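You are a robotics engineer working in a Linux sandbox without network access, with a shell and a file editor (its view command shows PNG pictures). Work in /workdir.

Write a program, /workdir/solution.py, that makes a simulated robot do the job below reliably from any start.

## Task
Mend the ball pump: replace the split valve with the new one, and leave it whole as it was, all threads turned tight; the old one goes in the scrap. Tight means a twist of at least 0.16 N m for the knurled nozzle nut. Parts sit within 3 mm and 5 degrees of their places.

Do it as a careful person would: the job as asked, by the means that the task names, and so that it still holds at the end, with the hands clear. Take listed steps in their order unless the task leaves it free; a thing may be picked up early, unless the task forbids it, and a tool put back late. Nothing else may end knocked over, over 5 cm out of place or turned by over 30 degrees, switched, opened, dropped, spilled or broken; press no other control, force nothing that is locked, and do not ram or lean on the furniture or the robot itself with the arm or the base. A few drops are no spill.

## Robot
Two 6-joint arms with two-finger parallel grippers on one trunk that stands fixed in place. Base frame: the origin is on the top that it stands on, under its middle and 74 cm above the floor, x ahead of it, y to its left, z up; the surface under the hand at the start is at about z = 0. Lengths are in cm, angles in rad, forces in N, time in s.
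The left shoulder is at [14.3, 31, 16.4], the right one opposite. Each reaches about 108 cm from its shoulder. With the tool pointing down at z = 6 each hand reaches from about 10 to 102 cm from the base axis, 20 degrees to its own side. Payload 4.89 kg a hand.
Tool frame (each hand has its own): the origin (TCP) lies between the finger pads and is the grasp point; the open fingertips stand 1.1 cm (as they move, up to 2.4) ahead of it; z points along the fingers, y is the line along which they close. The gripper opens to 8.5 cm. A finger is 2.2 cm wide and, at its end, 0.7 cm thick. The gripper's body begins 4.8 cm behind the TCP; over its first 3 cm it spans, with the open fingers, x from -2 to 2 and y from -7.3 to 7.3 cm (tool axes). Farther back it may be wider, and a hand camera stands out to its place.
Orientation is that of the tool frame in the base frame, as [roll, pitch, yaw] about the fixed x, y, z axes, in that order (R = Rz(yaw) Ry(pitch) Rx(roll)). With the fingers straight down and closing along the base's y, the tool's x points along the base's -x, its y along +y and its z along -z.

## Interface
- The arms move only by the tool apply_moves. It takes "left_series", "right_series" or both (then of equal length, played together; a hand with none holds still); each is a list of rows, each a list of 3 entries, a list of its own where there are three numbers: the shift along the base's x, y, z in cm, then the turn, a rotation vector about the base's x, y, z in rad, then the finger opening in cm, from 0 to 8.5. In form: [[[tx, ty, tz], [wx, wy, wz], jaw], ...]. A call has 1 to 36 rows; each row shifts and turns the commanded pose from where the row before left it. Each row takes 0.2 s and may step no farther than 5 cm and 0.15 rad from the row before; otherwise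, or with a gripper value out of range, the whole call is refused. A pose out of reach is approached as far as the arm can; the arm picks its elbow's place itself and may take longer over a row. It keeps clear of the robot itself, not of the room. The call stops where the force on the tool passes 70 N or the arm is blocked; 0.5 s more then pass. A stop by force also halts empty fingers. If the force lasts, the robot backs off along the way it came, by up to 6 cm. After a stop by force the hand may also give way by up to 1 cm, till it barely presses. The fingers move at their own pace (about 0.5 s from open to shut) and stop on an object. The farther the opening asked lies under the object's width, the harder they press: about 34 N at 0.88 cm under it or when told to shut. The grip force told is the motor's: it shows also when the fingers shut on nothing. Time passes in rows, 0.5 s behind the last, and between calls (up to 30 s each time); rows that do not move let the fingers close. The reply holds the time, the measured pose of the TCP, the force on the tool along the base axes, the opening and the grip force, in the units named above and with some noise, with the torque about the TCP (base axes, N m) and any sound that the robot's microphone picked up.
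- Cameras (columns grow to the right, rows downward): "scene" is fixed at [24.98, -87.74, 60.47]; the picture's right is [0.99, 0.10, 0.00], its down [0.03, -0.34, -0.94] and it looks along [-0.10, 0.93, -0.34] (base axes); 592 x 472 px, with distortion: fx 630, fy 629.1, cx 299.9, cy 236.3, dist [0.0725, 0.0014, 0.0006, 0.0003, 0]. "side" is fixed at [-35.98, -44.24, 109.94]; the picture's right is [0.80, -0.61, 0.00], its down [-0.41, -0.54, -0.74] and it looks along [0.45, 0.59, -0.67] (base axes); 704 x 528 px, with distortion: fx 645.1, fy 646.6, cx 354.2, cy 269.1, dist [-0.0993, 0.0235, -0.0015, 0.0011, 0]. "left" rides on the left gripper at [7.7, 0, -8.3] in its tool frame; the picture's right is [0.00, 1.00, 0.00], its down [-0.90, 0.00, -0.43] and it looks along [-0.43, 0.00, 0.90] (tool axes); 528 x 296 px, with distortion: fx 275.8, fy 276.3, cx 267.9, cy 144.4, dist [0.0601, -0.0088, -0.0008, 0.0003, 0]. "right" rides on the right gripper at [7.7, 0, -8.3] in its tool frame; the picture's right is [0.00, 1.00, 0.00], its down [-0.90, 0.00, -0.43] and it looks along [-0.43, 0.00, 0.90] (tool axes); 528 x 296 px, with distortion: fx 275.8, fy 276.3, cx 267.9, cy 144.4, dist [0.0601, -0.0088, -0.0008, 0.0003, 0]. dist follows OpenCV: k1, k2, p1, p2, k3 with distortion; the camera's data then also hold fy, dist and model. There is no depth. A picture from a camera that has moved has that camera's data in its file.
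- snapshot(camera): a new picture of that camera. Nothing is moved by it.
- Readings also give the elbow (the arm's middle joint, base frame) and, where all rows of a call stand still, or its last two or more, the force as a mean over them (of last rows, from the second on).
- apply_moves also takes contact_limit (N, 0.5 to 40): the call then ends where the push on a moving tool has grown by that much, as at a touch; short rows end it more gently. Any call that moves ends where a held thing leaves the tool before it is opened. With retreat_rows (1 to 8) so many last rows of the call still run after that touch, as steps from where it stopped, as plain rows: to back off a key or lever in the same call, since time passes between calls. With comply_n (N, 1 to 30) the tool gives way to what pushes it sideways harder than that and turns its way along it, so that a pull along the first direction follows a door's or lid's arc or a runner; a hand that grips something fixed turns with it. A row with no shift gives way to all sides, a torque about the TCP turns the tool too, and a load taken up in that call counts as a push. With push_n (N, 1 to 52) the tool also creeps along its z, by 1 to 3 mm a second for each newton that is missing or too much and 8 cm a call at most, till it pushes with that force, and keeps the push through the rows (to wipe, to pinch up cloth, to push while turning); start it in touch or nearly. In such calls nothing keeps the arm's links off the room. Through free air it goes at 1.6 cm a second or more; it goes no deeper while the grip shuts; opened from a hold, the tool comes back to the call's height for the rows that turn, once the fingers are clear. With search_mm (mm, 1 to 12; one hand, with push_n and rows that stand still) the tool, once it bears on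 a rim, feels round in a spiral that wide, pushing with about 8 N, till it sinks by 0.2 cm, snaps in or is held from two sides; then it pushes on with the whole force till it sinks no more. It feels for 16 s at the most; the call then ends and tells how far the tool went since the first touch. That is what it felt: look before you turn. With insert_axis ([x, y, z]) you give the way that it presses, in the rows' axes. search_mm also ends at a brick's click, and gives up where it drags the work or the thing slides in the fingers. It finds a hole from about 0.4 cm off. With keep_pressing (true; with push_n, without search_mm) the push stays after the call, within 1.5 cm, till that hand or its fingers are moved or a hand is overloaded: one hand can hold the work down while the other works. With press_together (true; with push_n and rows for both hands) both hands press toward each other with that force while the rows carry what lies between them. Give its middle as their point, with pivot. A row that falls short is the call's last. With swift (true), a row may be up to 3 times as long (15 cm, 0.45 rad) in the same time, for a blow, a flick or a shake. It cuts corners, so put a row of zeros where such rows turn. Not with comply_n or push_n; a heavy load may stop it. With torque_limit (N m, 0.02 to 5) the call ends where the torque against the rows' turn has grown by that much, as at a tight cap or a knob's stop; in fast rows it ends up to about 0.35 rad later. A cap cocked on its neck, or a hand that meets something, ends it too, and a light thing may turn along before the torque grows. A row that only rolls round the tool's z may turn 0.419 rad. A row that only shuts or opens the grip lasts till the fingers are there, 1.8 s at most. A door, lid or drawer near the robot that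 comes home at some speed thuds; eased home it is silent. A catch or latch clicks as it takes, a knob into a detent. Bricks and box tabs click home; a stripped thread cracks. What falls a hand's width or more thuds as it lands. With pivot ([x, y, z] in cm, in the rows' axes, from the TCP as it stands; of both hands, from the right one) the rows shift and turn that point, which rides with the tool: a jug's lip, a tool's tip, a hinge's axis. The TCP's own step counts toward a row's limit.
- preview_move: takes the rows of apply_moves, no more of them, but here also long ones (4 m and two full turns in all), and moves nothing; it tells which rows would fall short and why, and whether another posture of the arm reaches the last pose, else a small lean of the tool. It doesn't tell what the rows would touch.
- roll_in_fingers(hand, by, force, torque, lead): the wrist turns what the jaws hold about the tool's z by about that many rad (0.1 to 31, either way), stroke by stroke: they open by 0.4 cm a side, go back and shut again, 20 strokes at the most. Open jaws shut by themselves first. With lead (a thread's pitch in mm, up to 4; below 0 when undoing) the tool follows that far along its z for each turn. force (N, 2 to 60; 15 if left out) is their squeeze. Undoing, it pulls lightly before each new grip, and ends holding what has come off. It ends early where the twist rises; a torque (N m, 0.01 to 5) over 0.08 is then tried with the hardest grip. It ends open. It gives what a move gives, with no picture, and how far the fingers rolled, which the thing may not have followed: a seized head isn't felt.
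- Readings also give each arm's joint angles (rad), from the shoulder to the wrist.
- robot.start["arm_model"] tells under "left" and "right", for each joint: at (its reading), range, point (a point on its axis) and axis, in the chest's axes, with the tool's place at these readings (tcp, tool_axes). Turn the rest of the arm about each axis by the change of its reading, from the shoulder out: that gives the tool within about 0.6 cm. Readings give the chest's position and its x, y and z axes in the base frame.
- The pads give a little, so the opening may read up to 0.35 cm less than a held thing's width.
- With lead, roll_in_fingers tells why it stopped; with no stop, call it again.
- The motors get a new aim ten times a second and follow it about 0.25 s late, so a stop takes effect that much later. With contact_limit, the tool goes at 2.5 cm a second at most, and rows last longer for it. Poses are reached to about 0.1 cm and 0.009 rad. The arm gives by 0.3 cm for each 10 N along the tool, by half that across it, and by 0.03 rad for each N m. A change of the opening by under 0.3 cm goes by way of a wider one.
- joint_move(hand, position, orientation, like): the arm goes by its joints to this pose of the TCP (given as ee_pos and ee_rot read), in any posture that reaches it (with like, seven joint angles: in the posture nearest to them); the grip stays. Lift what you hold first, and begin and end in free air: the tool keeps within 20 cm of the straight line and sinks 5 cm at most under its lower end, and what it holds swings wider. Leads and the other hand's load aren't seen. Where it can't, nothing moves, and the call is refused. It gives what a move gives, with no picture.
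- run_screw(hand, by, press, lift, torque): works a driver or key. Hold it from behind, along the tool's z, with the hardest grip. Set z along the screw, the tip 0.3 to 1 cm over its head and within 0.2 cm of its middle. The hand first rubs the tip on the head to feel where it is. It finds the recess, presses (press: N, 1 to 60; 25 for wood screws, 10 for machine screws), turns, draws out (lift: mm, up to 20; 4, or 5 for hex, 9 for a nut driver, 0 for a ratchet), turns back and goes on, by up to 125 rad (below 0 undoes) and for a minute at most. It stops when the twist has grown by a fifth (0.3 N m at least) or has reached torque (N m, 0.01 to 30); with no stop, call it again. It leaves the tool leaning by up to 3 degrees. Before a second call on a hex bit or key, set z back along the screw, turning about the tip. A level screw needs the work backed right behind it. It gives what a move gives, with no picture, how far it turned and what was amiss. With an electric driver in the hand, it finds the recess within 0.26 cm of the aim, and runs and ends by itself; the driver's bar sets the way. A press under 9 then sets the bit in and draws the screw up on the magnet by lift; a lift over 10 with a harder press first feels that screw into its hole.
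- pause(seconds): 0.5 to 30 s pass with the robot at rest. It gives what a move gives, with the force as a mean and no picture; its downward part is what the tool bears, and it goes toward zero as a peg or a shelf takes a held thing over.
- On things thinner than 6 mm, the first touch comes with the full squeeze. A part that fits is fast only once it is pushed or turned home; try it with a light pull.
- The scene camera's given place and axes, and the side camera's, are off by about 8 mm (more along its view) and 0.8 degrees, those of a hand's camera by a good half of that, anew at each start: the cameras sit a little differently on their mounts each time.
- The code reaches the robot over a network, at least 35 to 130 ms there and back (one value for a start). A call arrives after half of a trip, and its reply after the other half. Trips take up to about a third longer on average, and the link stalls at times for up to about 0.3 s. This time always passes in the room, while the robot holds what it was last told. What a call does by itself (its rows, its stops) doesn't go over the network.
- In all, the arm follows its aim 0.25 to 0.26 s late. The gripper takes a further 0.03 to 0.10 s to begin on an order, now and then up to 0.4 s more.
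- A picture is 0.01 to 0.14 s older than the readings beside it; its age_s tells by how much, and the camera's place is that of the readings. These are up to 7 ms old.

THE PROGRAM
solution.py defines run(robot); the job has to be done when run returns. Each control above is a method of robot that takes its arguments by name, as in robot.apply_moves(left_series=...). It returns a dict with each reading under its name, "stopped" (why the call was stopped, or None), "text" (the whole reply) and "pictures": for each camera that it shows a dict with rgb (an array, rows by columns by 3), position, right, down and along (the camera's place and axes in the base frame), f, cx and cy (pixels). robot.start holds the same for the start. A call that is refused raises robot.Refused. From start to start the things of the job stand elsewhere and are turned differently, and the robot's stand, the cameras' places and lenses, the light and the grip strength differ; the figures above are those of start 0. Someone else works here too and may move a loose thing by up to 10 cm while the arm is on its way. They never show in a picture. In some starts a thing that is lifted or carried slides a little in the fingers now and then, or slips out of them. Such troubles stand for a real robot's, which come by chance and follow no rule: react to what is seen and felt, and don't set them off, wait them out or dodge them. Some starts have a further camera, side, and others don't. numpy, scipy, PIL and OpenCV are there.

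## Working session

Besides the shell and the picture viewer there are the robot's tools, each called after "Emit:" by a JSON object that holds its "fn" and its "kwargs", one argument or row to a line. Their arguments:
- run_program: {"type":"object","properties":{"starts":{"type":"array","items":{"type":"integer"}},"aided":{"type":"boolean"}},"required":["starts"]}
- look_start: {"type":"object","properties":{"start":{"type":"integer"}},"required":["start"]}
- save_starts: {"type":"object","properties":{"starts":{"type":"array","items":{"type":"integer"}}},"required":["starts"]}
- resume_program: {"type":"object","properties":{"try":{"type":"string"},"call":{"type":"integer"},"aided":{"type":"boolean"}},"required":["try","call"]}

Start 0 reads:
clock: 0.0
left_ee_pos: [45.05, 54.53, 41.03]
left_ee_rot: [-3.141, 0.0, -3.141]
left_force: [-0.3, -0.2, -0.4]
left_ft_torque: [0.0, 0.02, -0.04]
left_width: 8.49
left_grasp_force: 0.1
left_joint angles: [-0.644, -0.23, 0.0, 1.611, 1.379, 1.571, -0.644]
left_elbow: [-1.36, 35.48, 57.95]
right_ee_pos: [38.21, 7.1, 39.41]
right_ee_rot: [3.141, 0.0, -3.141]
right_force: [-0.2, -0.1, 0.5]
right_ft_torque: [0.01, 0.0, 0.0]
right_width: 8.49
right_grasp_force: 0.0
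right_joint angles: [0.761, 0.197, 0.0, 1.232, 1.429, 1.571, 0.761]
right_elbow: [11.56, -35.63, 58.03]
chest position: [0.0, -0.0, 16.39]
chest axes: [[1.0, 0.0, 0.0], [0.0, 1.0, 0.0], [0.0, 0.0, 1.0]]
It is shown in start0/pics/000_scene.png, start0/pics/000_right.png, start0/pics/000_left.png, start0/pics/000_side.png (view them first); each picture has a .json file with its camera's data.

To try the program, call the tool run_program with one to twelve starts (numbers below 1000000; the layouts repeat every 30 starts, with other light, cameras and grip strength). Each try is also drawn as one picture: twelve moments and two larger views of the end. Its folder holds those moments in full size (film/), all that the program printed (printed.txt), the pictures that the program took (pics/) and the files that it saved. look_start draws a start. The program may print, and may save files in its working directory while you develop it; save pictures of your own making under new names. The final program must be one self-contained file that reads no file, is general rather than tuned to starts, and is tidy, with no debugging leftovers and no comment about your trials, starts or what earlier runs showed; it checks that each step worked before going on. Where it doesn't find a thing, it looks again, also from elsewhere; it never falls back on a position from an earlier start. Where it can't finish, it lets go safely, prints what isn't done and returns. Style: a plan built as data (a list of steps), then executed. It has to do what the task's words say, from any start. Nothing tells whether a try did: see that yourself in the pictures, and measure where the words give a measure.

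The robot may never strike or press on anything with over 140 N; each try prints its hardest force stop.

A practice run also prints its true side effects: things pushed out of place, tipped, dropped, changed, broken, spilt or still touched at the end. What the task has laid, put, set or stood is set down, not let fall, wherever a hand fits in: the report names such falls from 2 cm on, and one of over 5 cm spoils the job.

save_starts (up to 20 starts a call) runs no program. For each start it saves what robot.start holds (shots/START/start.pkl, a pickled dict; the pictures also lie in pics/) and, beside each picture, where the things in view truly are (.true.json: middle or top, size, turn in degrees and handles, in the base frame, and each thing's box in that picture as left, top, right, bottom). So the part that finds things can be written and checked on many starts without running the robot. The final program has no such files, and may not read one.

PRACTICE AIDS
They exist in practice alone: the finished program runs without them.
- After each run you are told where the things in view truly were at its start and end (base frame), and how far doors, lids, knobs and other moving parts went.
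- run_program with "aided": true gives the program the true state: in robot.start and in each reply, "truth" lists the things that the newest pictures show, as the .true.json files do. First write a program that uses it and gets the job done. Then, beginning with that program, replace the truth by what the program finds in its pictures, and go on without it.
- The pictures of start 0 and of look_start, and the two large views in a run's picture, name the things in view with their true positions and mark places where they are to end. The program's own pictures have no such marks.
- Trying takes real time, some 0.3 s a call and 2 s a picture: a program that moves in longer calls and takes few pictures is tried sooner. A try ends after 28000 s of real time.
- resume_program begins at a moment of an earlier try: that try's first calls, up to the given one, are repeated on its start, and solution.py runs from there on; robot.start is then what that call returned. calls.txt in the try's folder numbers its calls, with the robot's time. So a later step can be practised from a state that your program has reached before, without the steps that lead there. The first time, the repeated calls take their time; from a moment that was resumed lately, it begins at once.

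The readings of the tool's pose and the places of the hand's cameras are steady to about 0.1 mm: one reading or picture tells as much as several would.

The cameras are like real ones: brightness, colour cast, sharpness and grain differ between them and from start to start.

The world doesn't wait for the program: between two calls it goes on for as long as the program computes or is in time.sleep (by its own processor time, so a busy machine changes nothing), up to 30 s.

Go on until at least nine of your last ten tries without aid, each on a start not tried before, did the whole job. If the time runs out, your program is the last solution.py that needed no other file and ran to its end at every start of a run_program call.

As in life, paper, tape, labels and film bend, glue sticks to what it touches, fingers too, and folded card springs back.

```bash
cd /workdir; ls -laR . | head -50; nproc; free -g; python3 -c "import cv2, numpy, scipy; print(cv2.__version__, numpy.__version__, scipy.__version__)"
```

```text
.:
total 16
drwxr-xr-x  4 agent agent 4096 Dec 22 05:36 .
drwxr-xr-x 22 root  root  4096 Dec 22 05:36 ..
drwxr-xr-x  2 agent agent 4096 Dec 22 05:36 pics
drwxr-xr-x  3 agent agent 4096 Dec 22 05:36 start0

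./pics:
total 8
drwxr-xr-x 2 agent agent 4096 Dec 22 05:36 .
drwxr-xr-x 4 agent agent 4096 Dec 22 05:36 ..

./start0:
total 12
drwxr-xr-x 3 agent agent 4096 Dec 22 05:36 .
drwxr-xr-x 4 agent agent 4096 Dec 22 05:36 ..
drwxr-xr-x 2 agent agent 4096 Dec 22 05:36 pics

./start0/pics:
total 1156
drwxr-xr-x 2 agent agent   4096 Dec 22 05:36 .
drwxr-xr-x 3 agent agent   4096 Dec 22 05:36 ..
-rw-r--r-- 1 agent agent    268 Jan  1  1970 000_left.json
-rw-r--r-- 1 agent agent 163904 Jan  1  1970 000_left.png
-rw-r--r-- 1 agent agent    269 Jan  1  1970 000_right.json
-rw-r--r-- 1 agent agent 175835 Jan  1  1970 000_right.png
-rw-r--r-- 1 agent agent    272 Jan  1  1970 000_scene.json
-rw-r--r-- 1 agent agent 332827 Jan  1  1970 000_scene.png
-rw-r--r-- 1 agent agent    276 Jan  1  1970 000_side.json
-rw-r--r-- 1 agent agent 478483 Jan  1  1970 000_side.png
2
               total        used        free      shared  buff/cache   available
Mem:               3           0           3           0           0           3
Swap:              0           0           0
4.12.0 2.3.5 1.16.1
```

View /workdir/start0/pics/000_scene.png

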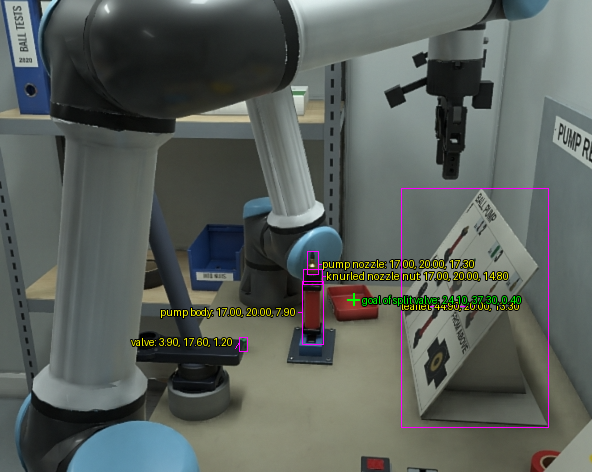

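View /workdir/start0/pics/000_right.png

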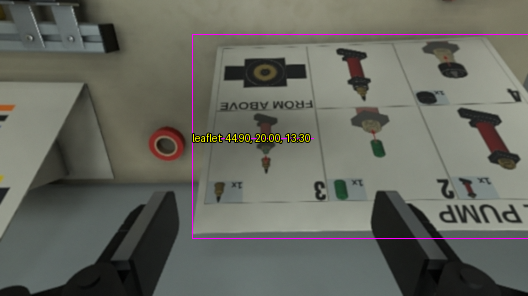

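View /workdir/start0/pics/000_left.png

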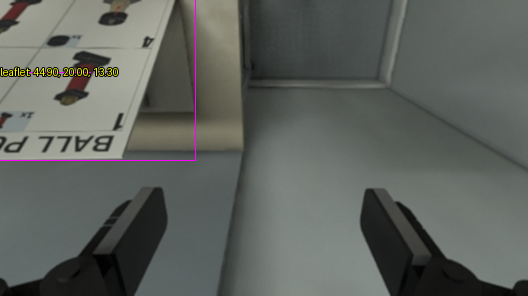

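View /workdir/start0/pics/000_side.png

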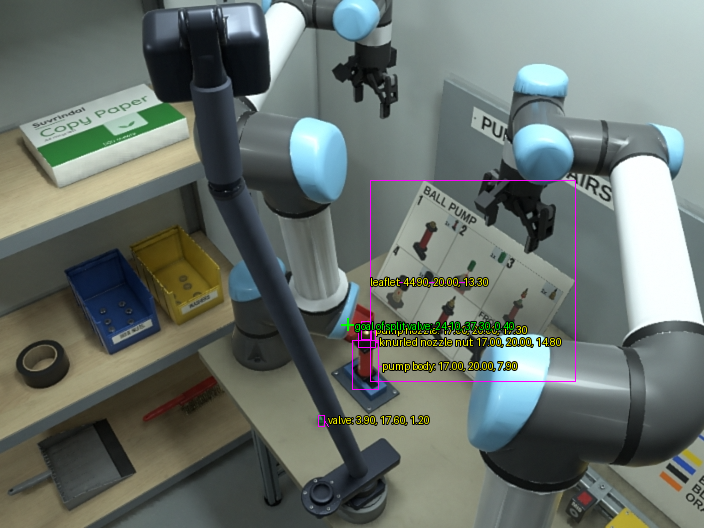

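Emit:
{"fn": "save_starts", "kwargs": {
  "starts": [0,1,2,3,4,5,6,7,8,9,10,11,12,13,14,15,16,17,18,19]
}}

```text
shots/0: start.pkl, pics/000_scene.true.json, pics/000_right.true.json, pics/000_left.true.json, pics/000_side.true.json
shots/1: start.pkl, pics/000_scene.true.json, pics/000_right.true.json, pics/000_left.true.json, pics/000_side.true.json
shots/2: start.pkl, pics/000_scene.true.json, pics/000_right.true.json, pics/000_left.true.json, pics/000_side.true.json
shots/3: start.pkl, pics/000_scene.true.json, pics/000_right.true.json, pics/000_left.true.json, pics/000_side.true.json
shots/4: start.pkl, pics/000_scene.true.json, pics/000_right.true.json, pics/000_left.true.json, pics/000_side.true.json
shots/5: start.pkl, pics/000_scene.true.json, pics/000_right.true.json, pics/000_left.true.json, pics/000_side.true.json
shots/6: start.pkl, pics/000_scene.true.json, pics/000_right.true.json, pics/000_left.true.json, pics/000_side.true.json
shots/7: start.pkl, pics/000_scene.true.json, pics/000_right.true.json, pics/000_left.true.json, pics/000_side.true.json
shots/8: start.pkl, pics/000_scene.true.json, pics/000_right.true.json, pics/000_left.true.json, pics/000_side.true.json
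shots/9: start.pkl, pics/000_scene.true.json, pics/000_right.true.json, pics/000_left.true.json, pics/000_side.true.json
shots/10: start.pkl, pics/000_scene.true.json, pics/000_right.true.json, pics/000_left.true.json, pics/000_side.true.json
shots/11: start.pkl, pics/000_scene.true.json, pics/000_right.true.json, pics/000_left.true.json, pics/000_side.true.json
shots/12: start.pkl, pics/000_scene.true.json, pics/000_right.true.json, pics/000_left.true.json, pics/000_side.true.json
shots/13: start.pkl, pics/000_scene.true.json, pics/000_right.true.json, pics/000_left.true.json, pics/000_side.true.json
shots/14: start.pkl, pics/000_scene.true.json, pics/000_right.true.json, pics/000_left.true.json, pics/000_side.true.json
shots/15: start.pkl, pics/000_scene.true.json, pics/000_right.true.json, pics/000_left.true.json, pics/000_side.true.json
shots/16: start.pkl, pics/000_scene.true.json, pics/000_right.true.json, pics/000_left.true.json, pics/000_side.true.json
shots/17: start.pkl, pics/000_scene.true.json, pics/000_right.true.json, pics/000_left.true.json, pics/000_side.true.json
shots/18: start.pkl, pics/000_scene.true.json, pics/000_right.true.json, pics/000_left.true.json, pics/000_side.true.json
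shots/19: start.pkl, pics/000_scene.true.json, pics/000_right.true.json, pics/000_left.true.json, pics/000_side.true.json
```

```bash
cd /workdir; cat start0/pics/*.json; ls -R shots | head -40
```

```text
{"position": [37.42, 54.51, 49.33], "right": [0.0017, 1.0, 0.0008], "down": [0.9025, -0.0018, 0.4307], "along": [0.4307, 0.0, -0.9025], "f": 275.8, "cx": 267.9, "cy": 144.4, "fy": 276.3, "dist": [0.0601, -0.0088, -0.0008, 0.0003, 0], "model": "radial", "age_s": 0.137}{"position": [30.62, 7.07, 47.65], "right": [0.002, 1.0, 0.0011], "down": [0.9027, -0.0023, 0.4302], "along": [0.4302, 0.0001, -0.9027], "f": 275.8, "cx": 267.9, "cy": 144.4, "fy": 276.3, "dist": [0.0601, -0.0088, -0.0008, 0.0003, 0], "model": "radial", "age_s": 0.118}{"position": [24.98, -87.74, 60.47], "right": [0.9949, 0.1012, 0.0], "down": [0.0347, -0.3409, -0.9395], "along": [-0.0951, 0.9347, -0.3426], "f": 630.0, "cx": 299.9, "cy": 236.3, "fy": 629.1, "dist": [0.0725, 0.0014, 0.0006, 0.0003, 0], "model": "radial", "age_s": 0.135}{"position": [-35.98, -44.24, 109.94], "right": [0.796, -0.6053, 0.0], "down": [-0.4075, -0.5359, -0.7394], "along": [0.4476, 0.5886, -0.6732], "f": 645.1, "cx": 354.2, "cy": 269.1, "fy": 646.6, "dist": [-0.0993, 0.0235, -0.0015, 0.0011, 0], "model": "radial", "age_s": 0.122}shots:
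0
1
10
11
12
13
14
15
16
17
18
19
2
3
4
5
6
7
8
9

shots/0:
pics
start.pkl

shots/0/pics:
000_left.json
000_left.png
000_left.true.json
000_right.json
000_right.png
000_right.true.json
000_scene.json
000_scene.png
000_scene.true.json
000_side.json
000_side.png
000_side.true.json
```

Emit:
{"fn": "save_starts", "kwargs": {
  "starts": [20,21,22,23,24,25,26,27,28,29]
}}

```text
shots/20: start.pkl, pics/000_scene.true.json, pics/000_right.true.json, pics/000_left.true.json, pics/000_side.true.json
shots/21: start.pkl, pics/000_scene.true.json, pics/000_right.true.json, pics/000_left.true.json, pics/000_side.true.json
shots/22: start.pkl, pics/000_scene.true.json, pics/000_right.true.json, pics/000_left.true.json, pics/000_side.true.json
shots/23: start.pkl, pics/000_scene.true.json, pics/000_right.true.json, pics/000_left.true.json, pics/000_side.true.json
shots/24: start.pkl, pics/000_scene.true.json, pics/000_right.true.json, pics/000_left.true.json, pics/000_side.true.json
shots/25: start.pkl, pics/000_scene.true.json, pics/000_right.true.json, pics/000_left.true.json, pics/000_side.true.json
shots/26: start.pkl, pics/000_scene.true.json, pics/000_right.true.json, pics/000_left.true.json, pics/000_side.true.json
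shots/27: start.pkl, pics/000_scene.true.json, pics/000_right.true.json, pics/000_left.true.json, pics/000_side.true.json
shots/28: start.pkl, pics/000_scene.true.json, pics/000_right.true.json, pics/000_left.true.json, pics/000_side.true.json
shots/29: start.pkl, pics/000_scene.true.json, pics/000_right.true.json, pics/000_left.true.json, pics/000_side.true.json
```

```bash
cd /workdir; cat shots/0/pics/000_scene.true.json; echo; python3 -c "
import pickle,pprint
s=pickle.load(open('shots/0/start.pkl','rb'))
for k,v in s.items():
    if k=='pictures':
        for c,p in v.items(): print(c,{a:(b if a!='rgb' else b.shape) for a,b in p.items()})
    else: print(k,v)
"
```

```text
{"time_s": 0.0, "things": [{"name": "valve", "centre": [3.9, 17.6, 1.2], "size": [1.4, 1.4, 2.4], "yaw": 80.0, "tilt": 0, "foot_top_z": [0.0, 2.4], "box": [239, 337, 247, 351]}, {"name": "pump nozzle", "centre": [17.0, 20.0, 17.3], "size": [2.3, 2.3, 4.9], "yaw": -90.0, "tilt": 0, "foot_top_z": [14.8, 19.7], "box": [307, 251, 318, 274]}, {"name": "knurled nozzle nut", "centre": [17.0, 20.0, 14.8], "size": [3.2, 3.2, 1.8], "yaw": -90.0, "tilt": 0, "foot_top_z": [13.9, 15.7], "box": [303, 269, 322, 284]}, {"name": "scrap", "top": [24.1, 37.3, 0.4], "size": [11.2, 8.2], "yaw": -75.0}, {"name": "leaflet", "centre": [44.9, 20.0, 13.3], "size": [42.0, 19.3, 26.5], "yaw": -89.0, "tilt": 0, "foot_top_z": [0.0, 26.5], "box": [401, 188, 548, 427]}, {"name": "pump body", "centre": [17.0, 20.0, 7.9], "size": [7.0, 3.6, 13.8], "yaw": -90.0, "tilt": 0, "foot_top_z": [1.0, 14.8], "box": [302, 281, 323, 344]}]}
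stopped None
text clock: 0.0
left_ee_pos: [45.05, 54.53, 41.03]
left_ee_rot: [-3.141, 0.0, -3.141]
left_force: [-0.3, -0.2, -0.4]
left_ft_torque: [0.0, 0.02, -0.04]
left_width: 8.49
left_grasp_force: 0.1
left_joint angles: [-0.644, -0.23, 0.0, 1.611, 1.379, 1.571, -0.644]
left_elbow: [-1.36, 35.48, 57.95]
right_ee_pos: [38.21, 7.1, 39.41]
right_ee_rot: [3.141, 0.0, -3.141]
right_force: [-0.2, -0.1, 0.5]
right_ft_torque: [0.01, 0.0, 0.0]
right_width: 8.49
right_grasp_force: 0.0
right_joint angles: [0.761, 0.197, 0.0, 1.232, 1.429, 1.571, 0.761]
right_elbow: [11.56, -35.63, 58.03]
chest position: [0.0, -0.0, 16.39]
chest axes: [[1.0, 0.0, 0.0], [0.0, 1.0, 0.0], [0.0, 0.0, 1.0]]
clock 0.0
left_ee_pos [45.05, 54.53, 41.03]
left_ee_rot [-3.141, 0.0, -3.141]
left_force [-0.3, -0.2, -0.4]
left_ft_torque [0.0, 0.02, -0.04]
left_width 8.49
left_grasp_force 0.1
left_joint angles [-0.644, -0.23, 0.0, 1.611, 1.379, 1.571, -0.644]
left_elbow [-1.36, 35.48, 57.95]
right_ee_pos [38.21, 7.1, 39.41]
right_ee_rot [3.141, 0.0, -3.141]
right_force [-0.2, -0.1, 0.5]
right_ft_torque [0.01, 0.0, 0.0]
right_width 8.49
right_grasp_force 0.0
right_joint angles [0.761, 0.197, 0.0, 1.232, 1.429, 1.571, 0.761]
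right_elbow [11.56, -35.63, 58.03]
chest position [0.0, -0.0, 16.39]
chest axes [[1.0, 0.0, 0.0], [0.0, 1.0, 0.0], [0.0, 0.0, 1.0]]
scene {'position': array([ 24.98, -87.74,  60.47]), 'right': array([0.9949, 0.1012, 0.    ]), 'down': array([ 0.0347, -0.3409, -0.9395]), 'along': array([-0.0951,  0.9347, -0.3426]), 'f': 630.0, 'cx': 299.9, 'cy': 236.3, 'fy': 629.1, 'dist': array([0.0725, 0.0014, 0.0006, 0.0003, 0.    ]), 'model': 'radial', 'age_s': 0.135, 'rgb': (472, 592, 3)}
right {'position': array([30.62,  7.07, 47.65]), 'right': array([0.002 , 1.    , 0.0011]), 'down': array([ 0.9027, -0.0023,  0.4302]), 'along': array([ 4.302e-01,  1.000e-04, -9.027e-01]), 'f': 275.8, 'cx': 267.9, 'cy': 144.4, 'fy': 276.3, 'dist': array([ 0.0601, -0.0088, -0.0008,  0.0003,  0.    ]), 'model': 'radial', 'age_s': 0.118, 'rgb': (296, 528, 3)}
left {'position': array([37.42, 54.51, 49.33]), 'right': array([1.7e-03, 1.0e+00, 8.0e-04]), 'down': array([ 0.9025, -0.0018,  0.4307]), 'along': array([ 0.4307,  0.    , -0.9025]), 'f': 275.8, 'cx': 267.9, 'cy': 144.4, 'fy': 276.3, 'dist': array([ 0.0601, -0.0088, -0.0008,  0.0003,  0.    ]), 'model': 'radial', 'age_s': 0.137, 'rgb': (296, 528, 3)}
side {'position': array([-35.98, -44.24, 109.94]), 'right': array([ 0.796 , -0.6053,  0.    ]), 'down': array([-0.4075, -0.5359, -0.7394]), 'along': array([ 0.4476,  0.5886, -0.6732]), 'f': 645.1, 'cx': 354.2, 'cy': 269.1, 'fy': 646.6, 'dist': array([-0.0993,  0.0235, -0.0015,  0.0011,  0.    ]), 'model': 'radial', 'age_s': 0.122, 'rgb': (528, 704, 3)}
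arm_model {'left': {'at': [-0.64315, -0.23091, 0.0, 1.61024, 1.37968, 1.5708, -0.64315], 'range': [[-2.96706, 2.96706], [-1.65806, 1.95477], [0.0, 0.0], [0.03491, 2.86234], [-1.15192, 4.76475], [-2.96706, 2.96706], [-3.05433, 3.05433]], 'point': [[6.0, 42.0, 0.0], [14.28, 30.96, 0.0], [14.28, 30.96, 0.0], [-1.36, 35.61, 41.38], [29.43, 58.69, 48.83], [37.05, 48.53, 48.83], [45.05, 54.53, 38.83]], 'axis': [[0.0, 0.0, -1.0], [-0.5998, 0.8002, 0.0], [0.0, 0.0, 0.0], [-0.5998, 0.8002, 0.0], [0.5998, -0.8002, 0.0], [0.8002, 0.5998, 0.0001], [-0.0001, 0.0, 1.0]], 'slides': [False, False, False, False, False, False, False], 'tcp': [45.06, 54.53, 24.63], 'tool_axes': [[-1.0, 0.0, -0.0001], [0.0, 1.0, 0.0], [0.0001, 0.0, -1.0]]}, 'right': {'at': [0.76027, 0.19757, 0.0, 1.23185, 1.4296, 1.5708, 0.76027], 'range': [[-2.96706, 2.96706], [-1.65806, 1.95477], [0.0, 0.0], [0.03491, 2.86234], [-1.15192, 4.76475], [-2.96706, 2.96706], [-3.05433, 3.05433]], 'point': [[6.0, -42.0, 0.0], [-3.51, -32.0, 0.0], [-3.51, -32.0, 0.0], [11.56, -35.75, 41.68], [39.69, -9.0, 47.2], [30.94, 0.2, 47.2], [38.19, 7.09, 37.2]], 'axis': [[0.0, 0.0, 1.0], [-0.6891, 0.7247, 0.0], [0.0, 0.0, 0.0], [-0.6891, 0.7247, 0.0], [0.6891, -0.7247, 0.0], [-0.7247, -0.6891, -0.0002], [0.0001, 0.0002, -1.0]], 'slides': [False, False, False, False, False, False, False], 'tcp': [38.19, 7.1, 23.0], 'tool_axes': [[-1.0, 0.0, -0.0001], [0.0, 1.0, 0.0002], [0.0001, 0.0002, -1.0]]}}
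```

```bash
cd /workdir; cat > tab.py <<'E'
import json,pickle,glob,os
import numpy as np
for i in range(30):
    s=pickle.load(open(f'shots/{i}/start.pkl','rb'))
    T={}
    for f in glob.glob(f'shots/{i}/pics/*.true.json'):
        for t in json.load(open(f))['things']:
            T.setdefault(t['name'],t)
    print(i,list(s['pictures']),'L',s['left_ee_pos'],'R',s['right_ee_pos'], 'chest',s['chest position'], 'sc',s['pictures']['scene']['position'])
    for n,t in sorted(T.items()):
        print('    ',n,t.get('centre',t.get('top')),t['size'],t['yaw'])
E
python3 tab.py
```

```text
0 ['scene', 'right', 'left', 'side'] L [45.05, 54.53, 41.03] R [38.21, 7.1, 39.41] chest [0.0, -0.0, 16.39] sc [ 24.98 -87.74  60.47]
     knurled nozzle nut [17.0, 20.0, 14.8] [3.2, 3.2, 1.8] -90.0
     leaflet [44.9, 20.0, 13.3] [42.0, 19.3, 26.5] -89.0
     pump body [17.0, 20.0, 7.9] [7.0, 3.6, 13.8] -90.0
     pump nozzle [17.0, 20.0, 17.3] [2.3, 2.3, 4.9] -90.0
     scrap [24.1, 37.3, 0.4] [11.2, 8.2] -75.0
     valve [3.9, 17.6, 1.2] [1.4, 1.4, 2.4] 80.0
1 ['scene', 'right', 'left', 'side'] L [42.37, 46.97, 41.44] R [56.11, 1.39, 33.32] chest [0.01, -0.01, 16.4] sc [-30.83 -49.99  37.71]
     insulating tape [53.0, -12.0, 1.0] [6.2, 6.2, 1.9] -90.0
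     knurled nozzle nut [17.0, 20.0, 14.8] [3.2, 3.2, 1.8] -90.0
     leaflet [45.4, 19.5, 13.3] [42.0, 19.3, 26.5] -93.0
     pump nozzle [17.0, 20.0, 17.3] [2.3, 2.3, 4.9] -90.0
     scrap [4.3, 24.9, 0.4] [11.2, 8.2] 111.0
     valve [15.8, 5.0, 1.2] [1.4, 1.4, 2.4] 38.0
2 ['scene', 'right', 'left', 'side'] L [37.94, 48.97, 39.76] R [51.32, -28.22, 39.8] chest [0.01, -0.0, 16.4] sc [  1.79 -19.52 116.98]
     insulating tape [53.0, -12.0, 1.0] [6.2, 6.2, 1.9] -90.0
     knurled nozzle nut [17.0, 20.0, 14.8] [3.2, 3.2, 1.8] -90.0
     leaflet [44.5, 20.9, 13.3] [42.0, 19.3, 26.5] -79.0
     pump nozzle [17.0, 20.0, 17.3] [2.3, 2.3, 4.9] -90.0
     valve [2.6, 25.7, 1.2] [1.4, 1.4, 2.4] -15.0
     wiring chart [51.4, -45.0, 13.3] [42.0, 19.3, 26.5] -90.0
3 ['scene', 'right', 'left', 'side'] L [27.03, 27.92, 39.83] R [51.31, -28.2, 39.9] chest [-0.02, 0.0, 16.41] sc [ 34.02 -81.11  54.43]
     insulating tape [53.0, -7.0, 1.0] [6.2, 6.2, 1.9] -90.0
     knurled nozzle nut [17.0, 25.0, 14.8] [3.2, 3.2, 1.8] -90.0
     leaflet [39.9, 26.2, 13.3] [42.0, 19.3, 26.5] -94.0
     pump body [17.0, 25.0, 7.9] [7.0, 3.6, 13.8] -90.0
     pump nozzle [17.0, 25.0, 17.3] [2.3, 2.3, 4.9] -90.0
     scrap [18.8, 39.6, 0.4] [11.2, 8.2] -86.0
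     scrap tray [18.8, 39.6, 1.4] [12.0, 9.0, 2.8] -86.0
     valve [9.6, 16.0, 1.2] [1.4, 1.4, 2.4] -14.0
     wiring chart [51.4, -40.0, 13.3] [42.0, 19.3, 26.5] -90.0
4 ['scene', 'right', 'left', 'side'] L [52.98, 60.46, 41.65] R [47.42, 1.64, 39.91] chest [-0.0, 0.0, 16.4] sc [ 42.1  -54.17  45.55]
     insulating tape [53.0, -12.0, 1.0] [6.2, 6.2, 1.9] -90.0
     knurled nozzle nut [17.0, 20.0, 14.8] [3.2, 3.2, 1.8] -90.0
     leaflet [49.8, 24.3, 13.3] [42.0, 19.3, 26.5] -94.0
     pump nozzle [17.0, 20.0, 17.3] [2.3, 2.3, 4.9] -90.0
     scrap [29.6, 27.4, 0.4] [11.2, 8.2] -78.0
     valve [17.4, 36.1, 1.2] [1.4, 1.4, 2.4] 1.0
5 ['scene', 'right', 'left', 'side'] L [43.32, 56.54, 42.4] R [51.32, -28.19, 27.2] chest [-0.01, 0.0, 16.4] sc [ 40.27 -77.03  44.81]
     insulating tape [53.0, -12.0, 1.0] [6.2, 6.2, 1.9] -90.0
     knurled nozzle nut [17.0, 20.0, 14.8] [3.2, 3.2, 1.8] -90.0
     pump nozzle [17.0, 20.0, 17.3] [2.3, 2.3, 4.9] -90.0
     valve [24.6, 28.0, 1.2] [1.4, 1.4, 2.4] 69.0
     wiring chart [51.4, -45.0, 13.3] [42.0, 19.3, 26.5] -90.0
     yellow plug [18.9, -28.2, 0.7] [1.4, 1.4, 5.2] -90.0
6 ['scene', 'right', 'left', 'side'] L [43.42, 49.48, 41.79] R [51.3, -28.2, 41.83] chest [0.01, 0.0, 16.39] sc [ 47.76 -77.97  50.3 ]
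     insulating tape [53.0, -12.0, 1.0] [6.2, 6.2, 1.9] -90.0
     knurled nozzle nut [17.0, 20.0, 14.8] [3.2, 3.2, 1.8] -90.0
     leaflet [40.8, 20.8, 13.3] [42.0, 19.3, 26.5] -82.0
     pump nozzle [17.0, 20.0, 17.3] [2.3, 2.3, 4.9] -90.0
     scrap [18.5, 36.3, 0.4] [11.2, 8.2] -92.0
     valve [24.8, 19.4, 1.2] [1.4, 1.4, 2.4] -62.0
     wiring chart [51.4, -45.0, 13.3] [42.0, 19.3, 26.5] -90.0
7 ['scene', 'right', 'left', 'side'] L [48.57, 56.71, 34.85] R [56.11, 0.87, 34.64] chest [-0.0, 0.0, 16.37] sc [-33.56 -35.35  44.  ]
     insulating tape [53.0, -12.0, 1.0] [6.2, 6.2, 1.9] -90.0
     knurled nozzle nut [17.0, 20.0, 14.8] [3.2, 3.2, 1.8] -90.0
     leaflet [41.2, 19.4, 13.3] [42.0, 19.3, 26.5] -92.0
     pump nozzle [17.0, 20.0, 17.3] [2.3, 2.3, 4.9] -90.0
     scrap [22.1, 40.8, 0.4] [11.2, 8.2] -101.0
     valve [15.6, 7.1, 1.2] [1.4, 1.4, 2.4] -164.0
8 ['scene', 'right', 'left', 'side'] L [16.88, 94.6, 37.65] R [51.33, -28.19, 34.56] chest [0.01, 0.0, 16.39] sc [ 39.4  -79.04  40.31]
     insulating tape [53.0, -12.0, 1.0] [6.2, 6.2, 1.9] -90.0
     knurled nozzle nut [17.0, 20.0, 14.8] [3.2, 3.2, 1.8] -90.0
     pump nozzle [17.0, 20.0, 17.3] [2.3, 2.3, 4.9] -90.0
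     ream of paper [-5.0, 84.8, 38.3] [30.0, 21.2, 5.2] 2.0
     scrap [21.5, 40.4, 0.4] [11.2, 8.2] -61.0
     valve [3.9, 9.1, 1.2] [1.4, 1.4, 2.4] -79.0
     wiring chart [51.4, -45.0, 13.3] [42.0, 19.3, 26.5] -90.0
9 ['scene', 'right', 'left', 'side'] L [42.84, 55.08, 36.18] R [46.75, 8.3, 38.08] chest [0.0, 0.0, 16.39] sc [ 49.58 -43.07  42.94]
     insulating tape [53.0, -12.0, 1.0] [6.2, 6.2, 1.9] -90.0
     knurled nozzle nut [17.0, 20.0, 14.8] [3.2, 3.2, 1.8] -90.0
     leaflet [44.4, 24.0, 13.3] [42.0, 19.3, 26.5] -92.0
     pump body [17.0, 20.0, 7.9] [7.0, 3.6, 13.8] -90.0
     pump nozzle [17.0, 20.0, 17.3] [2.3, 2.3, 4.9] -90.0
     scrap [22.5, 36.2, 0.4] [11.2, 8.2] -59.0
     scrap tray [22.5, 36.2, 1.4] [12.0, 9.0, 2.8] -59.0
     valve [28.3, 23.0, 1.2] [1.4, 1.4, 2.4] 142.0
10 ['scene', 'right', 'left', 'side'] L [45.0, 54.37, 42.88] R [51.31, -28.19, 27.2] chest [-0.02, -0.01, 16.39] sc [-10.56   4.99  84.04]
     blue plug [18.9, -35.8, 0.7] [1.4, 1.4, 5.2] -90.0
     insulating tape [53.0, -12.0, 1.0] [6.2, 6.2, 1.9] -90.0
     knurled nozzle nut [17.0, 20.0, 14.8] [3.2, 3.2, 1.8] -90.0
     pump nozzle [17.0, 20.0, 17.3] [2.3, 2.3, 4.9] -90.0
     scrap [20.6, 39.6, 0.4] [11.2, 8.2] -84.0
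     valve [24.3, 27.1, 1.2] [1.4, 1.4, 2.4] -25.0
     wiring chart [51.4, -45.0, 13.3] [42.0, 19.3, 26.5] -90.0
     yellow plug [18.9, -28.2, 0.7] [1.4, 1.4, 5.2] -90.0
11 ['scene', 'right', 'left', 'side'] L [38.55, 40.76, 43.29] R [38.73, 2.69, 38.36] chest [-0.0, 0.0, 16.41] sc [-34.8  -47.95  46.55]
     insulating tape [53.0, -12.0, 1.0] [6.2, 6.2, 1.9] -90.0
     knurled nozzle nut [17.0, 20.0, 14.8] [3.2, 3.2, 1.8] -90.0
     leaflet [38.0, 21.3, 13.3] [42.0, 19.3, 26.5] -99.0
     pump body [17.0, 20.0, 7.9] [7.0, 3.6, 13.8] -90.0
     pump nozzle [17.0, 20.0, 17.3] [2.3, 2.3, 4.9] -90.0
     scrap [2.5, 19.2, 0.4] [11.2, 8.2] -167.0
     valve [21.8, 9.8, 1.2] [1.4, 1.4, 2.4] -103.0
12 ['scene', 'right', 'left', 'side'] L [16.87, 94.61, 37.64] R [38.78, 2.27, 43.37] chest [0.01, 0.0, 16.41] sc [-85.08 -46.39  60.75]
     knurled nozzle nut [17.0, 20.0, 14.8] [3.2, 3.2, 1.8] -90.0
     leaflet [37.9, 22.2, 13.3] [42.0, 19.3, 26.5] -97.0
     pump nozzle [17.0, 20.0, 17.3] [2.3, 2.3, 4.9] -90.0
     ream of paper [-5.0, 84.8, 38.3] [30.0, 21.2, 5.2] 2.0
     scrap [2.0, 23.8, 0.4] [11.2, 8.2] 89.0
     valve [13.6, 29.4, 1.2] [1.4, 1.4, 2.4] -168.0
13 ['scene', 'right', 'left', 'side'] L [16.07, 93.92, 43.6] R [38.11, 7.38, 41.7] chest [-0.0, 0.02, 16.41] sc [-50.27 -54.27  69.32]
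     knurled nozzle nut [17.0, 20.0, 14.8] [3.2, 3.2, 1.8] -90.0
     leaflet [41.0, 18.1, 13.3] [42.0, 19.3, 26.5] -89.0
     pump body [17.0, 20.0, 7.9] [7.0, 3.6, 13.8] -90.0
     pump nozzle [17.0, 20.0, 17.3] [2.3, 2.3, 4.9] -90.0
     ream of paper [-5.0, 84.8, 38.3] [30.0, 21.2, 5.2] 2.0
     scrap [23.4, 38.0, 0.4] [11.2, 8.2] -92.0
     valve [26.7, 14.1, 1.2] [1.4, 1.4, 2.4] 161.0
14 ['scene', 'right', 'left', 'side'] L [43.43, 48.38, 39.61] R [51.31, -28.21, 39.63] chest [0.0, 0.01, 16.4] sc [ 19.64 -85.02  44.09]
     insulating tape [53.0, -12.0, 1.0] [6.2, 6.2, 1.9] -90.0
     knurled nozzle nut [17.0, 20.0, 14.8] [3.2, 3.2, 1.8] -90.0
     leaflet [39.9, 25.6, 13.3] [42.0, 19.3, 26.5] -90.0
     pump nozzle [17.0, 20.0, 17.3] [2.3, 2.3, 4.9] -90.0
     valve [9.6, 10.0, 1.2] [1.4, 1.4, 2.4] -57.0
     wiring chart [51.4, -45.0, 13.3] [42.0, 19.3, 26.5] -90.0
15 ['scene', 'right', 'left', 'side'] L [43.35, 58.22, 39.25] R [51.32, -28.2, 39.26] chest [-0.01, 0.01, 16.4] sc [ 41.51   8.13 121.53]
     insulating tape [53.0, -12.0, 1.0] [6.2, 6.2, 1.9] -90.0
     knurled nozzle nut [17.0, 20.0, 14.8] [3.2, 3.2, 1.8] -90.0
     pump nozzle [17.0, 20.0, 17.3] [2.3, 2.3, 4.9] -90.0
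     scrap [17.4, 34.8, 0.4] [11.2, 8.2] -90.0
     valve [4.1, 23.5, 1.2] [1.4, 1.4, 2.4] 10.0
     wiring chart [51.4, -45.0, 13.3] [42.0, 19.3, 26.5] -90.0
16 ['scene', 'right', 'left', 'side'] L [26.43, 28.47, 41.81] R [47.46, 0.67, 38.98] chest [-0.01, -0.0, 16.41] sc [ 23.45 -60.86  39.14]
     insulating tape [53.0, -7.0, 1.0] [6.2, 6.2, 1.9] -90.0
     knurled nozzle nut [17.0, 25.0, 14.8] [3.2, 3.2, 1.8] -90.0
     leaflet [42.9, 30.7, 13.3] [42.0, 19.3, 26.5] -83.0
     pump body [17.0, 25.0, 7.9] [7.0, 3.6, 13.8] -90.0
     pump nozzle [17.0, 25.0, 17.3] [2.3, 2.3, 4.9] -90.0
     scrap [23.7, 40.6, 0.4] [11.2, 8.2] -94.0
     scrap tray [23.7, 40.6, 1.4] [12.0, 9.0, 2.8] -94.0
     valve [8.9, 17.7, 1.2] [1.4, 1.4, 2.4] -157.0
17 ['scene', 'right', 'left', 'side'] L [38.55, 52.01, 37.14] R [38.47, 5.56, 32.97] chest [-0.01, -0.0, 16.4] sc [-52.93 -19.47  48.76]
     insulating tape [53.0, -12.0, 1.0] [6.2, 6.2, 1.9] -90.0
     knurled nozzle nut [17.0, 20.0, 14.8] [3.2, 3.2, 1.8] -90.0
     leaflet [47.4, 20.5, 13.3] [42.0, 19.3, 26.5] -97.0
     pump body [17.0, 20.0, 7.9] [7.0, 3.6, 13.8] -90.0
     pump nozzle [17.0, 20.0, 17.3] [2.3, 2.3, 4.9] -90.0
     scrap [22.9, 35.7, 0.4] [11.2, 8.2] -108.0
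     scrap tray [22.9, 35.7, 1.4] [12.0, 9.0, 2.8] -108.0
     valve [5.7, 12.4, 1.2] [1.4, 1.4, 2.4] -56.0
18 ['scene', 'right', 'left', 'side'] L [54.97, 56.63, 37.77] R [51.33, -28.2, 37.77] chest [-0.01, 0.0, 16.39] sc [-12.24   4.64  82.84]
     insulating tape [53.0, -12.0, 1.0] [6.2, 6.2, 1.9] -90.0
     knurled nozzle nut [17.0, 20.0, 14.8] [3.2, 3.2, 1.8] -90.0
     pump nozzle [17.0, 20.0, 17.3] [2.3, 2.3, 4.9] -90.0
     scrap [19.3, 38.6, 0.4] [11.2, 8.2] -89.0
     valve [4.9, 9.3, 1.2] [1.4, 1.4, 2.4] 131.0
     wiring chart [51.4, -45.0, 13.3] [42.0, 19.3, 26.5] -90.0
19 ['scene', 'right', 'left', 'side'] L [41.43, 54.15, 39.36] R [38.66, 4.03, 40.66] chest [0.0, -0.01, 16.41] sc [ 28.92 -55.55  51.26]
     knurled nozzle nut [17.0, 20.0, 14.8] [3.2, 3.2, 1.8] -90.0
     leaflet [49.3, 14.5, 13.3] [42.0, 19.3, 26.5] -88.0
     pump body [17.0, 20.0, 7.9] [7.0, 3.6, 13.8] -90.0
     pump nozzle [17.0, 20.0, 17.3] [2.3, 2.3, 4.9] -90.0
     scrap [2.2, 21.9, 0.4] [11.2, 8.2] 76.0
     valve [17.2, 29.5, 1.2] [1.4, 1.4, 2.4] 77.0
20 ['scene', 'right', 'left', 'side'] L [16.85, 94.59, 37.64] R [47.44, 0.68, 39.49] chest [0.0, -0.0, 16.4] sc [-48.97 -33.3   45.93]
     insulating tape [53.0, -12.0, 1.0] [6.2, 6.2, 1.9] -90.0
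     knurled nozzle nut [17.0, 20.0, 14.8] [3.2, 3.2, 1.8] -90.0
     leaflet [46.7, 26.6, 13.3] [42.0, 19.3, 26.5] -95.0
     pump nozzle [17.0, 20.0, 17.3] [2.3, 2.3, 4.9] -90.0
     ream of paper [-5.0, 84.8, 38.3] [30.0, 21.2, 5.2] 2.0
     scrap [27.2, 35.3, 0.4] [11.2, 8.2] -83.0
     valve [3.5, 24.7, 1.2] [1.4, 1.4, 2.4] -157.0
21 ['scene', 'right', 'left', 'side'] L [16.59, 94.35, 37.64] R [47.37, 3.17, 39.04] chest [0.0, -0.0, 16.41] sc [-47.17 -59.34  75.28]
     insulating tape [53.0, -12.0, 1.0] [6.2, 6.2, 1.9] -90.0
     knurled nozzle nut [17.0, 20.0, 14.8] [3.2, 3.2, 1.8] -90.0
     leaflet [44.4, 22.8, 13.3] [42.0, 19.3, 26.5] -86.0
     pump nozzle [17.0, 20.0, 17.3] [2.3, 2.3, 4.9] -90.0
     ream of paper [-5.0, 84.8, 38.3] [30.0, 21.2, 5.2] 2.0
     scrap [25.7, 37.2, 0.4] [11.2, 8.2] -76.0
     valve [11.2, 8.8, 1.2] [1.4, 1.4, 2.4] -138.0
22 ['scene', 'right', 'left', 'side'] L [49.38, 59.84, 37.48] R [38.74, 2.46, 34.22] chest [0.03, -0.01, 16.41] sc [ 22.46 -54.77  37.03]
     insulating tape [53.0, -12.0, 1.0] [6.2, 6.2, 1.9] -90.0
     knurled nozzle nut [17.0, 20.0, 14.8] [3.2, 3.2, 1.8] -90.0
     leaflet [46.4, 24.0, 13.3] [42.0, 19.3, 26.5] -95.0
     pump body [17.0, 20.0, 7.9] [7.0, 3.6, 13.8] -90.0
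     pump nozzle [17.0, 20.0, 17.3] [2.3, 2.3, 4.9] -90.0
     valve [28.9, 29.9, 1.2] [1.4, 1.4, 2.4] 162.0
23 ['scene', 'right', 'left', 'side'] L [16.3, 94.1, 37.66] R [51.33, -28.19, 34.75] chest [0.02, -0.0, 16.4] sc [ 26.74   4.08 131.65]
     insulating tape [53.0, -12.0, 1.0] [6.2, 6.2, 1.9] -90.0
     knurled nozzle nut [17.0, 20.0, 14.8] [3.2, 3.2, 1.8] -90.0
     pump nozzle [17.0, 20.0, 17.3] [2.3, 2.3, 4.9] -90.0
     ream of paper [-5.0, 84.8, 38.3] [30.0, 21.2, 5.2] 2.0
     scrap [17.9, 37.5, 0.4] [11.2, 8.2] -96.0
     valve [22.7, 25.0, 1.2] [1.4, 1.4, 2.4] 161.0
     wiring chart [51.4, -45.0, 13.3] [42.0, 19.3, 26.5] -90.0
24 ['scene', 'right', 'left', 'side'] L [40.84, 49.19, 40.5] R [51.33, -28.19, 40.51] chest [0.01, -0.01, 16.42] sc [ 33.68  18.57 119.15]
     insulating tape [53.0, -12.0, 1.0] [6.2, 6.2, 1.9] -90.0
     knurled nozzle nut [17.0, 20.0, 14.8] [3.2, 3.2, 1.8] -90.0
     leaflet [45.1, 21.0, 13.3] [42.0, 19.3, 26.5] -109.0
     pump nozzle [17.0, 20.0, 17.3] [2.3, 2.3, 4.9] -90.0
     scrap [19.7, 37.6, 0.4] [11.2, 8.2] -94.0
     valve [7.8, 7.1, 1.2] [1.4, 1.4, 2.4] -62.0
     wiring chart [51.4, -45.0, 13.3] [42.0, 19.3, 26.5] -90.0
25 ['scene', 'right', 'left', 'side'] L [40.93, 57.0, 43.09] R [38.39, 5.87, 36.1] chest [-0.0, 0.0, 16.4] sc [-73.81 -49.11  52.69]
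     insulating tape [53.0, -12.0, 1.0] [6.2, 6.2, 1.9] -90.0
     knurled nozzle nut [17.0, 20.0, 14.8] [3.2, 3.2, 1.8] -90.0
     leaflet [43.2, 22.0, 13.3] [42.0, 19.3, 26.5] -93.0
     pump body [17.0, 20.0, 7.9] [7.0, 3.6, 13.8] -90.0
     pump nozzle [17.0, 20.0, 17.3] [2.3, 2.3, 4.9] -90.0
     scrap [23.1, 39.8, 0.4] [11.2, 8.2] -124.0
     valve [9.8, 30.2, 1.2] [1.4, 1.4, 2.4] -32.0
26 ['scene', 'right', 'left', 'side'] L [38.66, 54.57, 38.69] R [51.32, -28.21, 38.71] chest [0.01, -0.01, 16.42] sc [-38.46 -59.77  56.59]
     insulating tape [53.0, -12.0, 1.0] [6.2, 6.2, 1.9] -90.0
     knurled nozzle nut [17.0, 20.0, 14.8] [3.2, 3.2, 1.8] -90.0
     pump nozzle [17.0, 20.0, 17.3] [2.3, 2.3, 4.9] -90.0
     scrap [20.2, 40.1, 0.4] [11.2, 8.2] -109.0
     scrap tray [20.2, 40.1, 1.4] [12.0, 9.0, 2.8] -109.0
     valve [11.7, 5.2, 1.2] [1.4, 1.4, 2.4] 85.0
     wiring chart [51.4, -45.0, 13.3] [42.0, 19.3, 26.5] -90.0
27 ['scene', 'right', 'left', 'side'] L [44.66, 51.03, 35.36] R [47.45, 0.91, 40.85] chest [0.02, -0.01, 16.4] sc [ 49.59 -90.57  46.01]
     insulating tape [53.0, -12.0, 1.0] [6.2, 6.2, 1.9] -90.0
     knurled nozzle nut [17.0, 20.0, 14.8] [3.2, 3.2, 1.8] -90.0
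     leaflet [44.8, 13.8, 13.3] [42.0, 19.3, 26.5] -91.0
     pump nozzle [17.0, 20.0, 17.3] [2.3, 2.3, 4.9] -90.0
     scrap tray [25.3, 35.1, 1.4] [12.0, 9.0, 2.8] -115.0
     valve [9.2, 23.1, 1.2] [1.4, 1.4, 2.4] -116.0
28 ['scene', 'right', 'left', 'side'] L [42.94, 59.13, 39.13] R [38.76, 2.73, 35.15] chest [-0.01, -0.0, 16.39] sc [-26.95 -44.44  56.62]
     insulating tape [53.0, -12.0, 1.0] [6.2, 6.2, 1.9] -90.0
     knurled nozzle nut [17.0, 20.0, 14.8] [3.2, 3.2, 1.8] -90.0
     leaflet [45.1, 19.2, 13.3] [42.0, 19.3, 26.5] -102.0
     pump body [17.0, 20.0, 7.9] [7.0, 3.6, 13.8] -90.0
     pump nozzle [17.0, 20.0, 17.3] [2.3, 2.3, 4.9] -90.0
     scrap [1.1, 21.8, 0.4] [11.2, 8.2] -85.0
     valve [25.3, 25.4, 1.2] [1.4, 1.4, 2.4] 62.0
29 ['scene', 'right', 'left', 'side'] L [32.76, 45.57, 33.77] R [47.41, 2.22, 39.08] chest [-0.0, -0.0, 16.42] sc [ 23.49 -52.96  52.94]
     insulating tape [53.0, -12.0, 1.0] [6.2, 6.2, 1.9] -90.0
     knurled nozzle nut [17.0, 20.0, 14.8] [3.2, 3.2, 1.8] -90.0
     leaflet [49.5, 19.8, 13.3] [42.0, 19.3, 26.5] -86.0
     pump body [17.0, 20.0, 7.9] [7.0, 3.6, 13.8] -90.0
     pump nozzle [17.0, 20.0, 17.3] [2.3, 2.3, 4.9] -90.0
     scrap [26.1, 39.2, 0.4] [11.2, 8.2] -118.0
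     scrap tray [26.1, 39.2, 1.4] [12.0, 9.0, 2.8] -118.0
     valve [24.4, 29.4, 1.2] [1.4, 1.4, 2.4] 78.0
```

```bash
cd /workdir; cat > mont.py <<'E'
import sys,cv2,numpy as np
def montage(files,cols,out,w=None,labels=None):
    ims=[cv2.imread(f) if isinstance(f,str) else f for f in files]
    if w: ims=[cv2.resize(i,(w,int(i.shape[0]*w/i.shape[1])),interpolation=cv2.INTER_AREA if w<i.shape[1] else cv2.INTER_CUBIC) for i in ims]
    H=max(i.shape[0] for i in ims);W=max(i.shape[1] for i in ims)
    rows=(len(ims)+cols-1)//cols
    M=np.zeros((rows*H,cols*W,3),np.uint8)
    for k,i in enumerate(ims):
        y,x=(k//cols)*H,(k%cols)*W
        M[y:y+i.shape[0],x:x+i.shape[1]]=i
        if labels: cv2.putText(M,str(labels[k]),(x+3,y+14),0,0.5,(0,255,255),1)
    cv2.imwrite(out,M)
if __name__=='__main__':
    montage(sys.argv[4:],int(sys.argv[2]),sys.argv[1],int(sys.argv[3]) or None,[f.split('/')[-1][:-4] for f in sys.argv[4:]])
E
mkdir -p v; python3 -c "
from mont import *
ids=[3,9,16,19,22,29]
montage([f'shots/{i}/pics/000_scene.png' for i in ids],3,'v/a.png',560,ids)
ids=[3,11,13,16,12,0]
montage([f'shots/{i}/pics/000_left.png' for i in ids[:1]+ids[3:4]]+[f'shots/{i}/pics/000_right.png' for i in [11,13,12,0]],2,'v/b.png',800,ids)
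"
```

```text
(no output)
```

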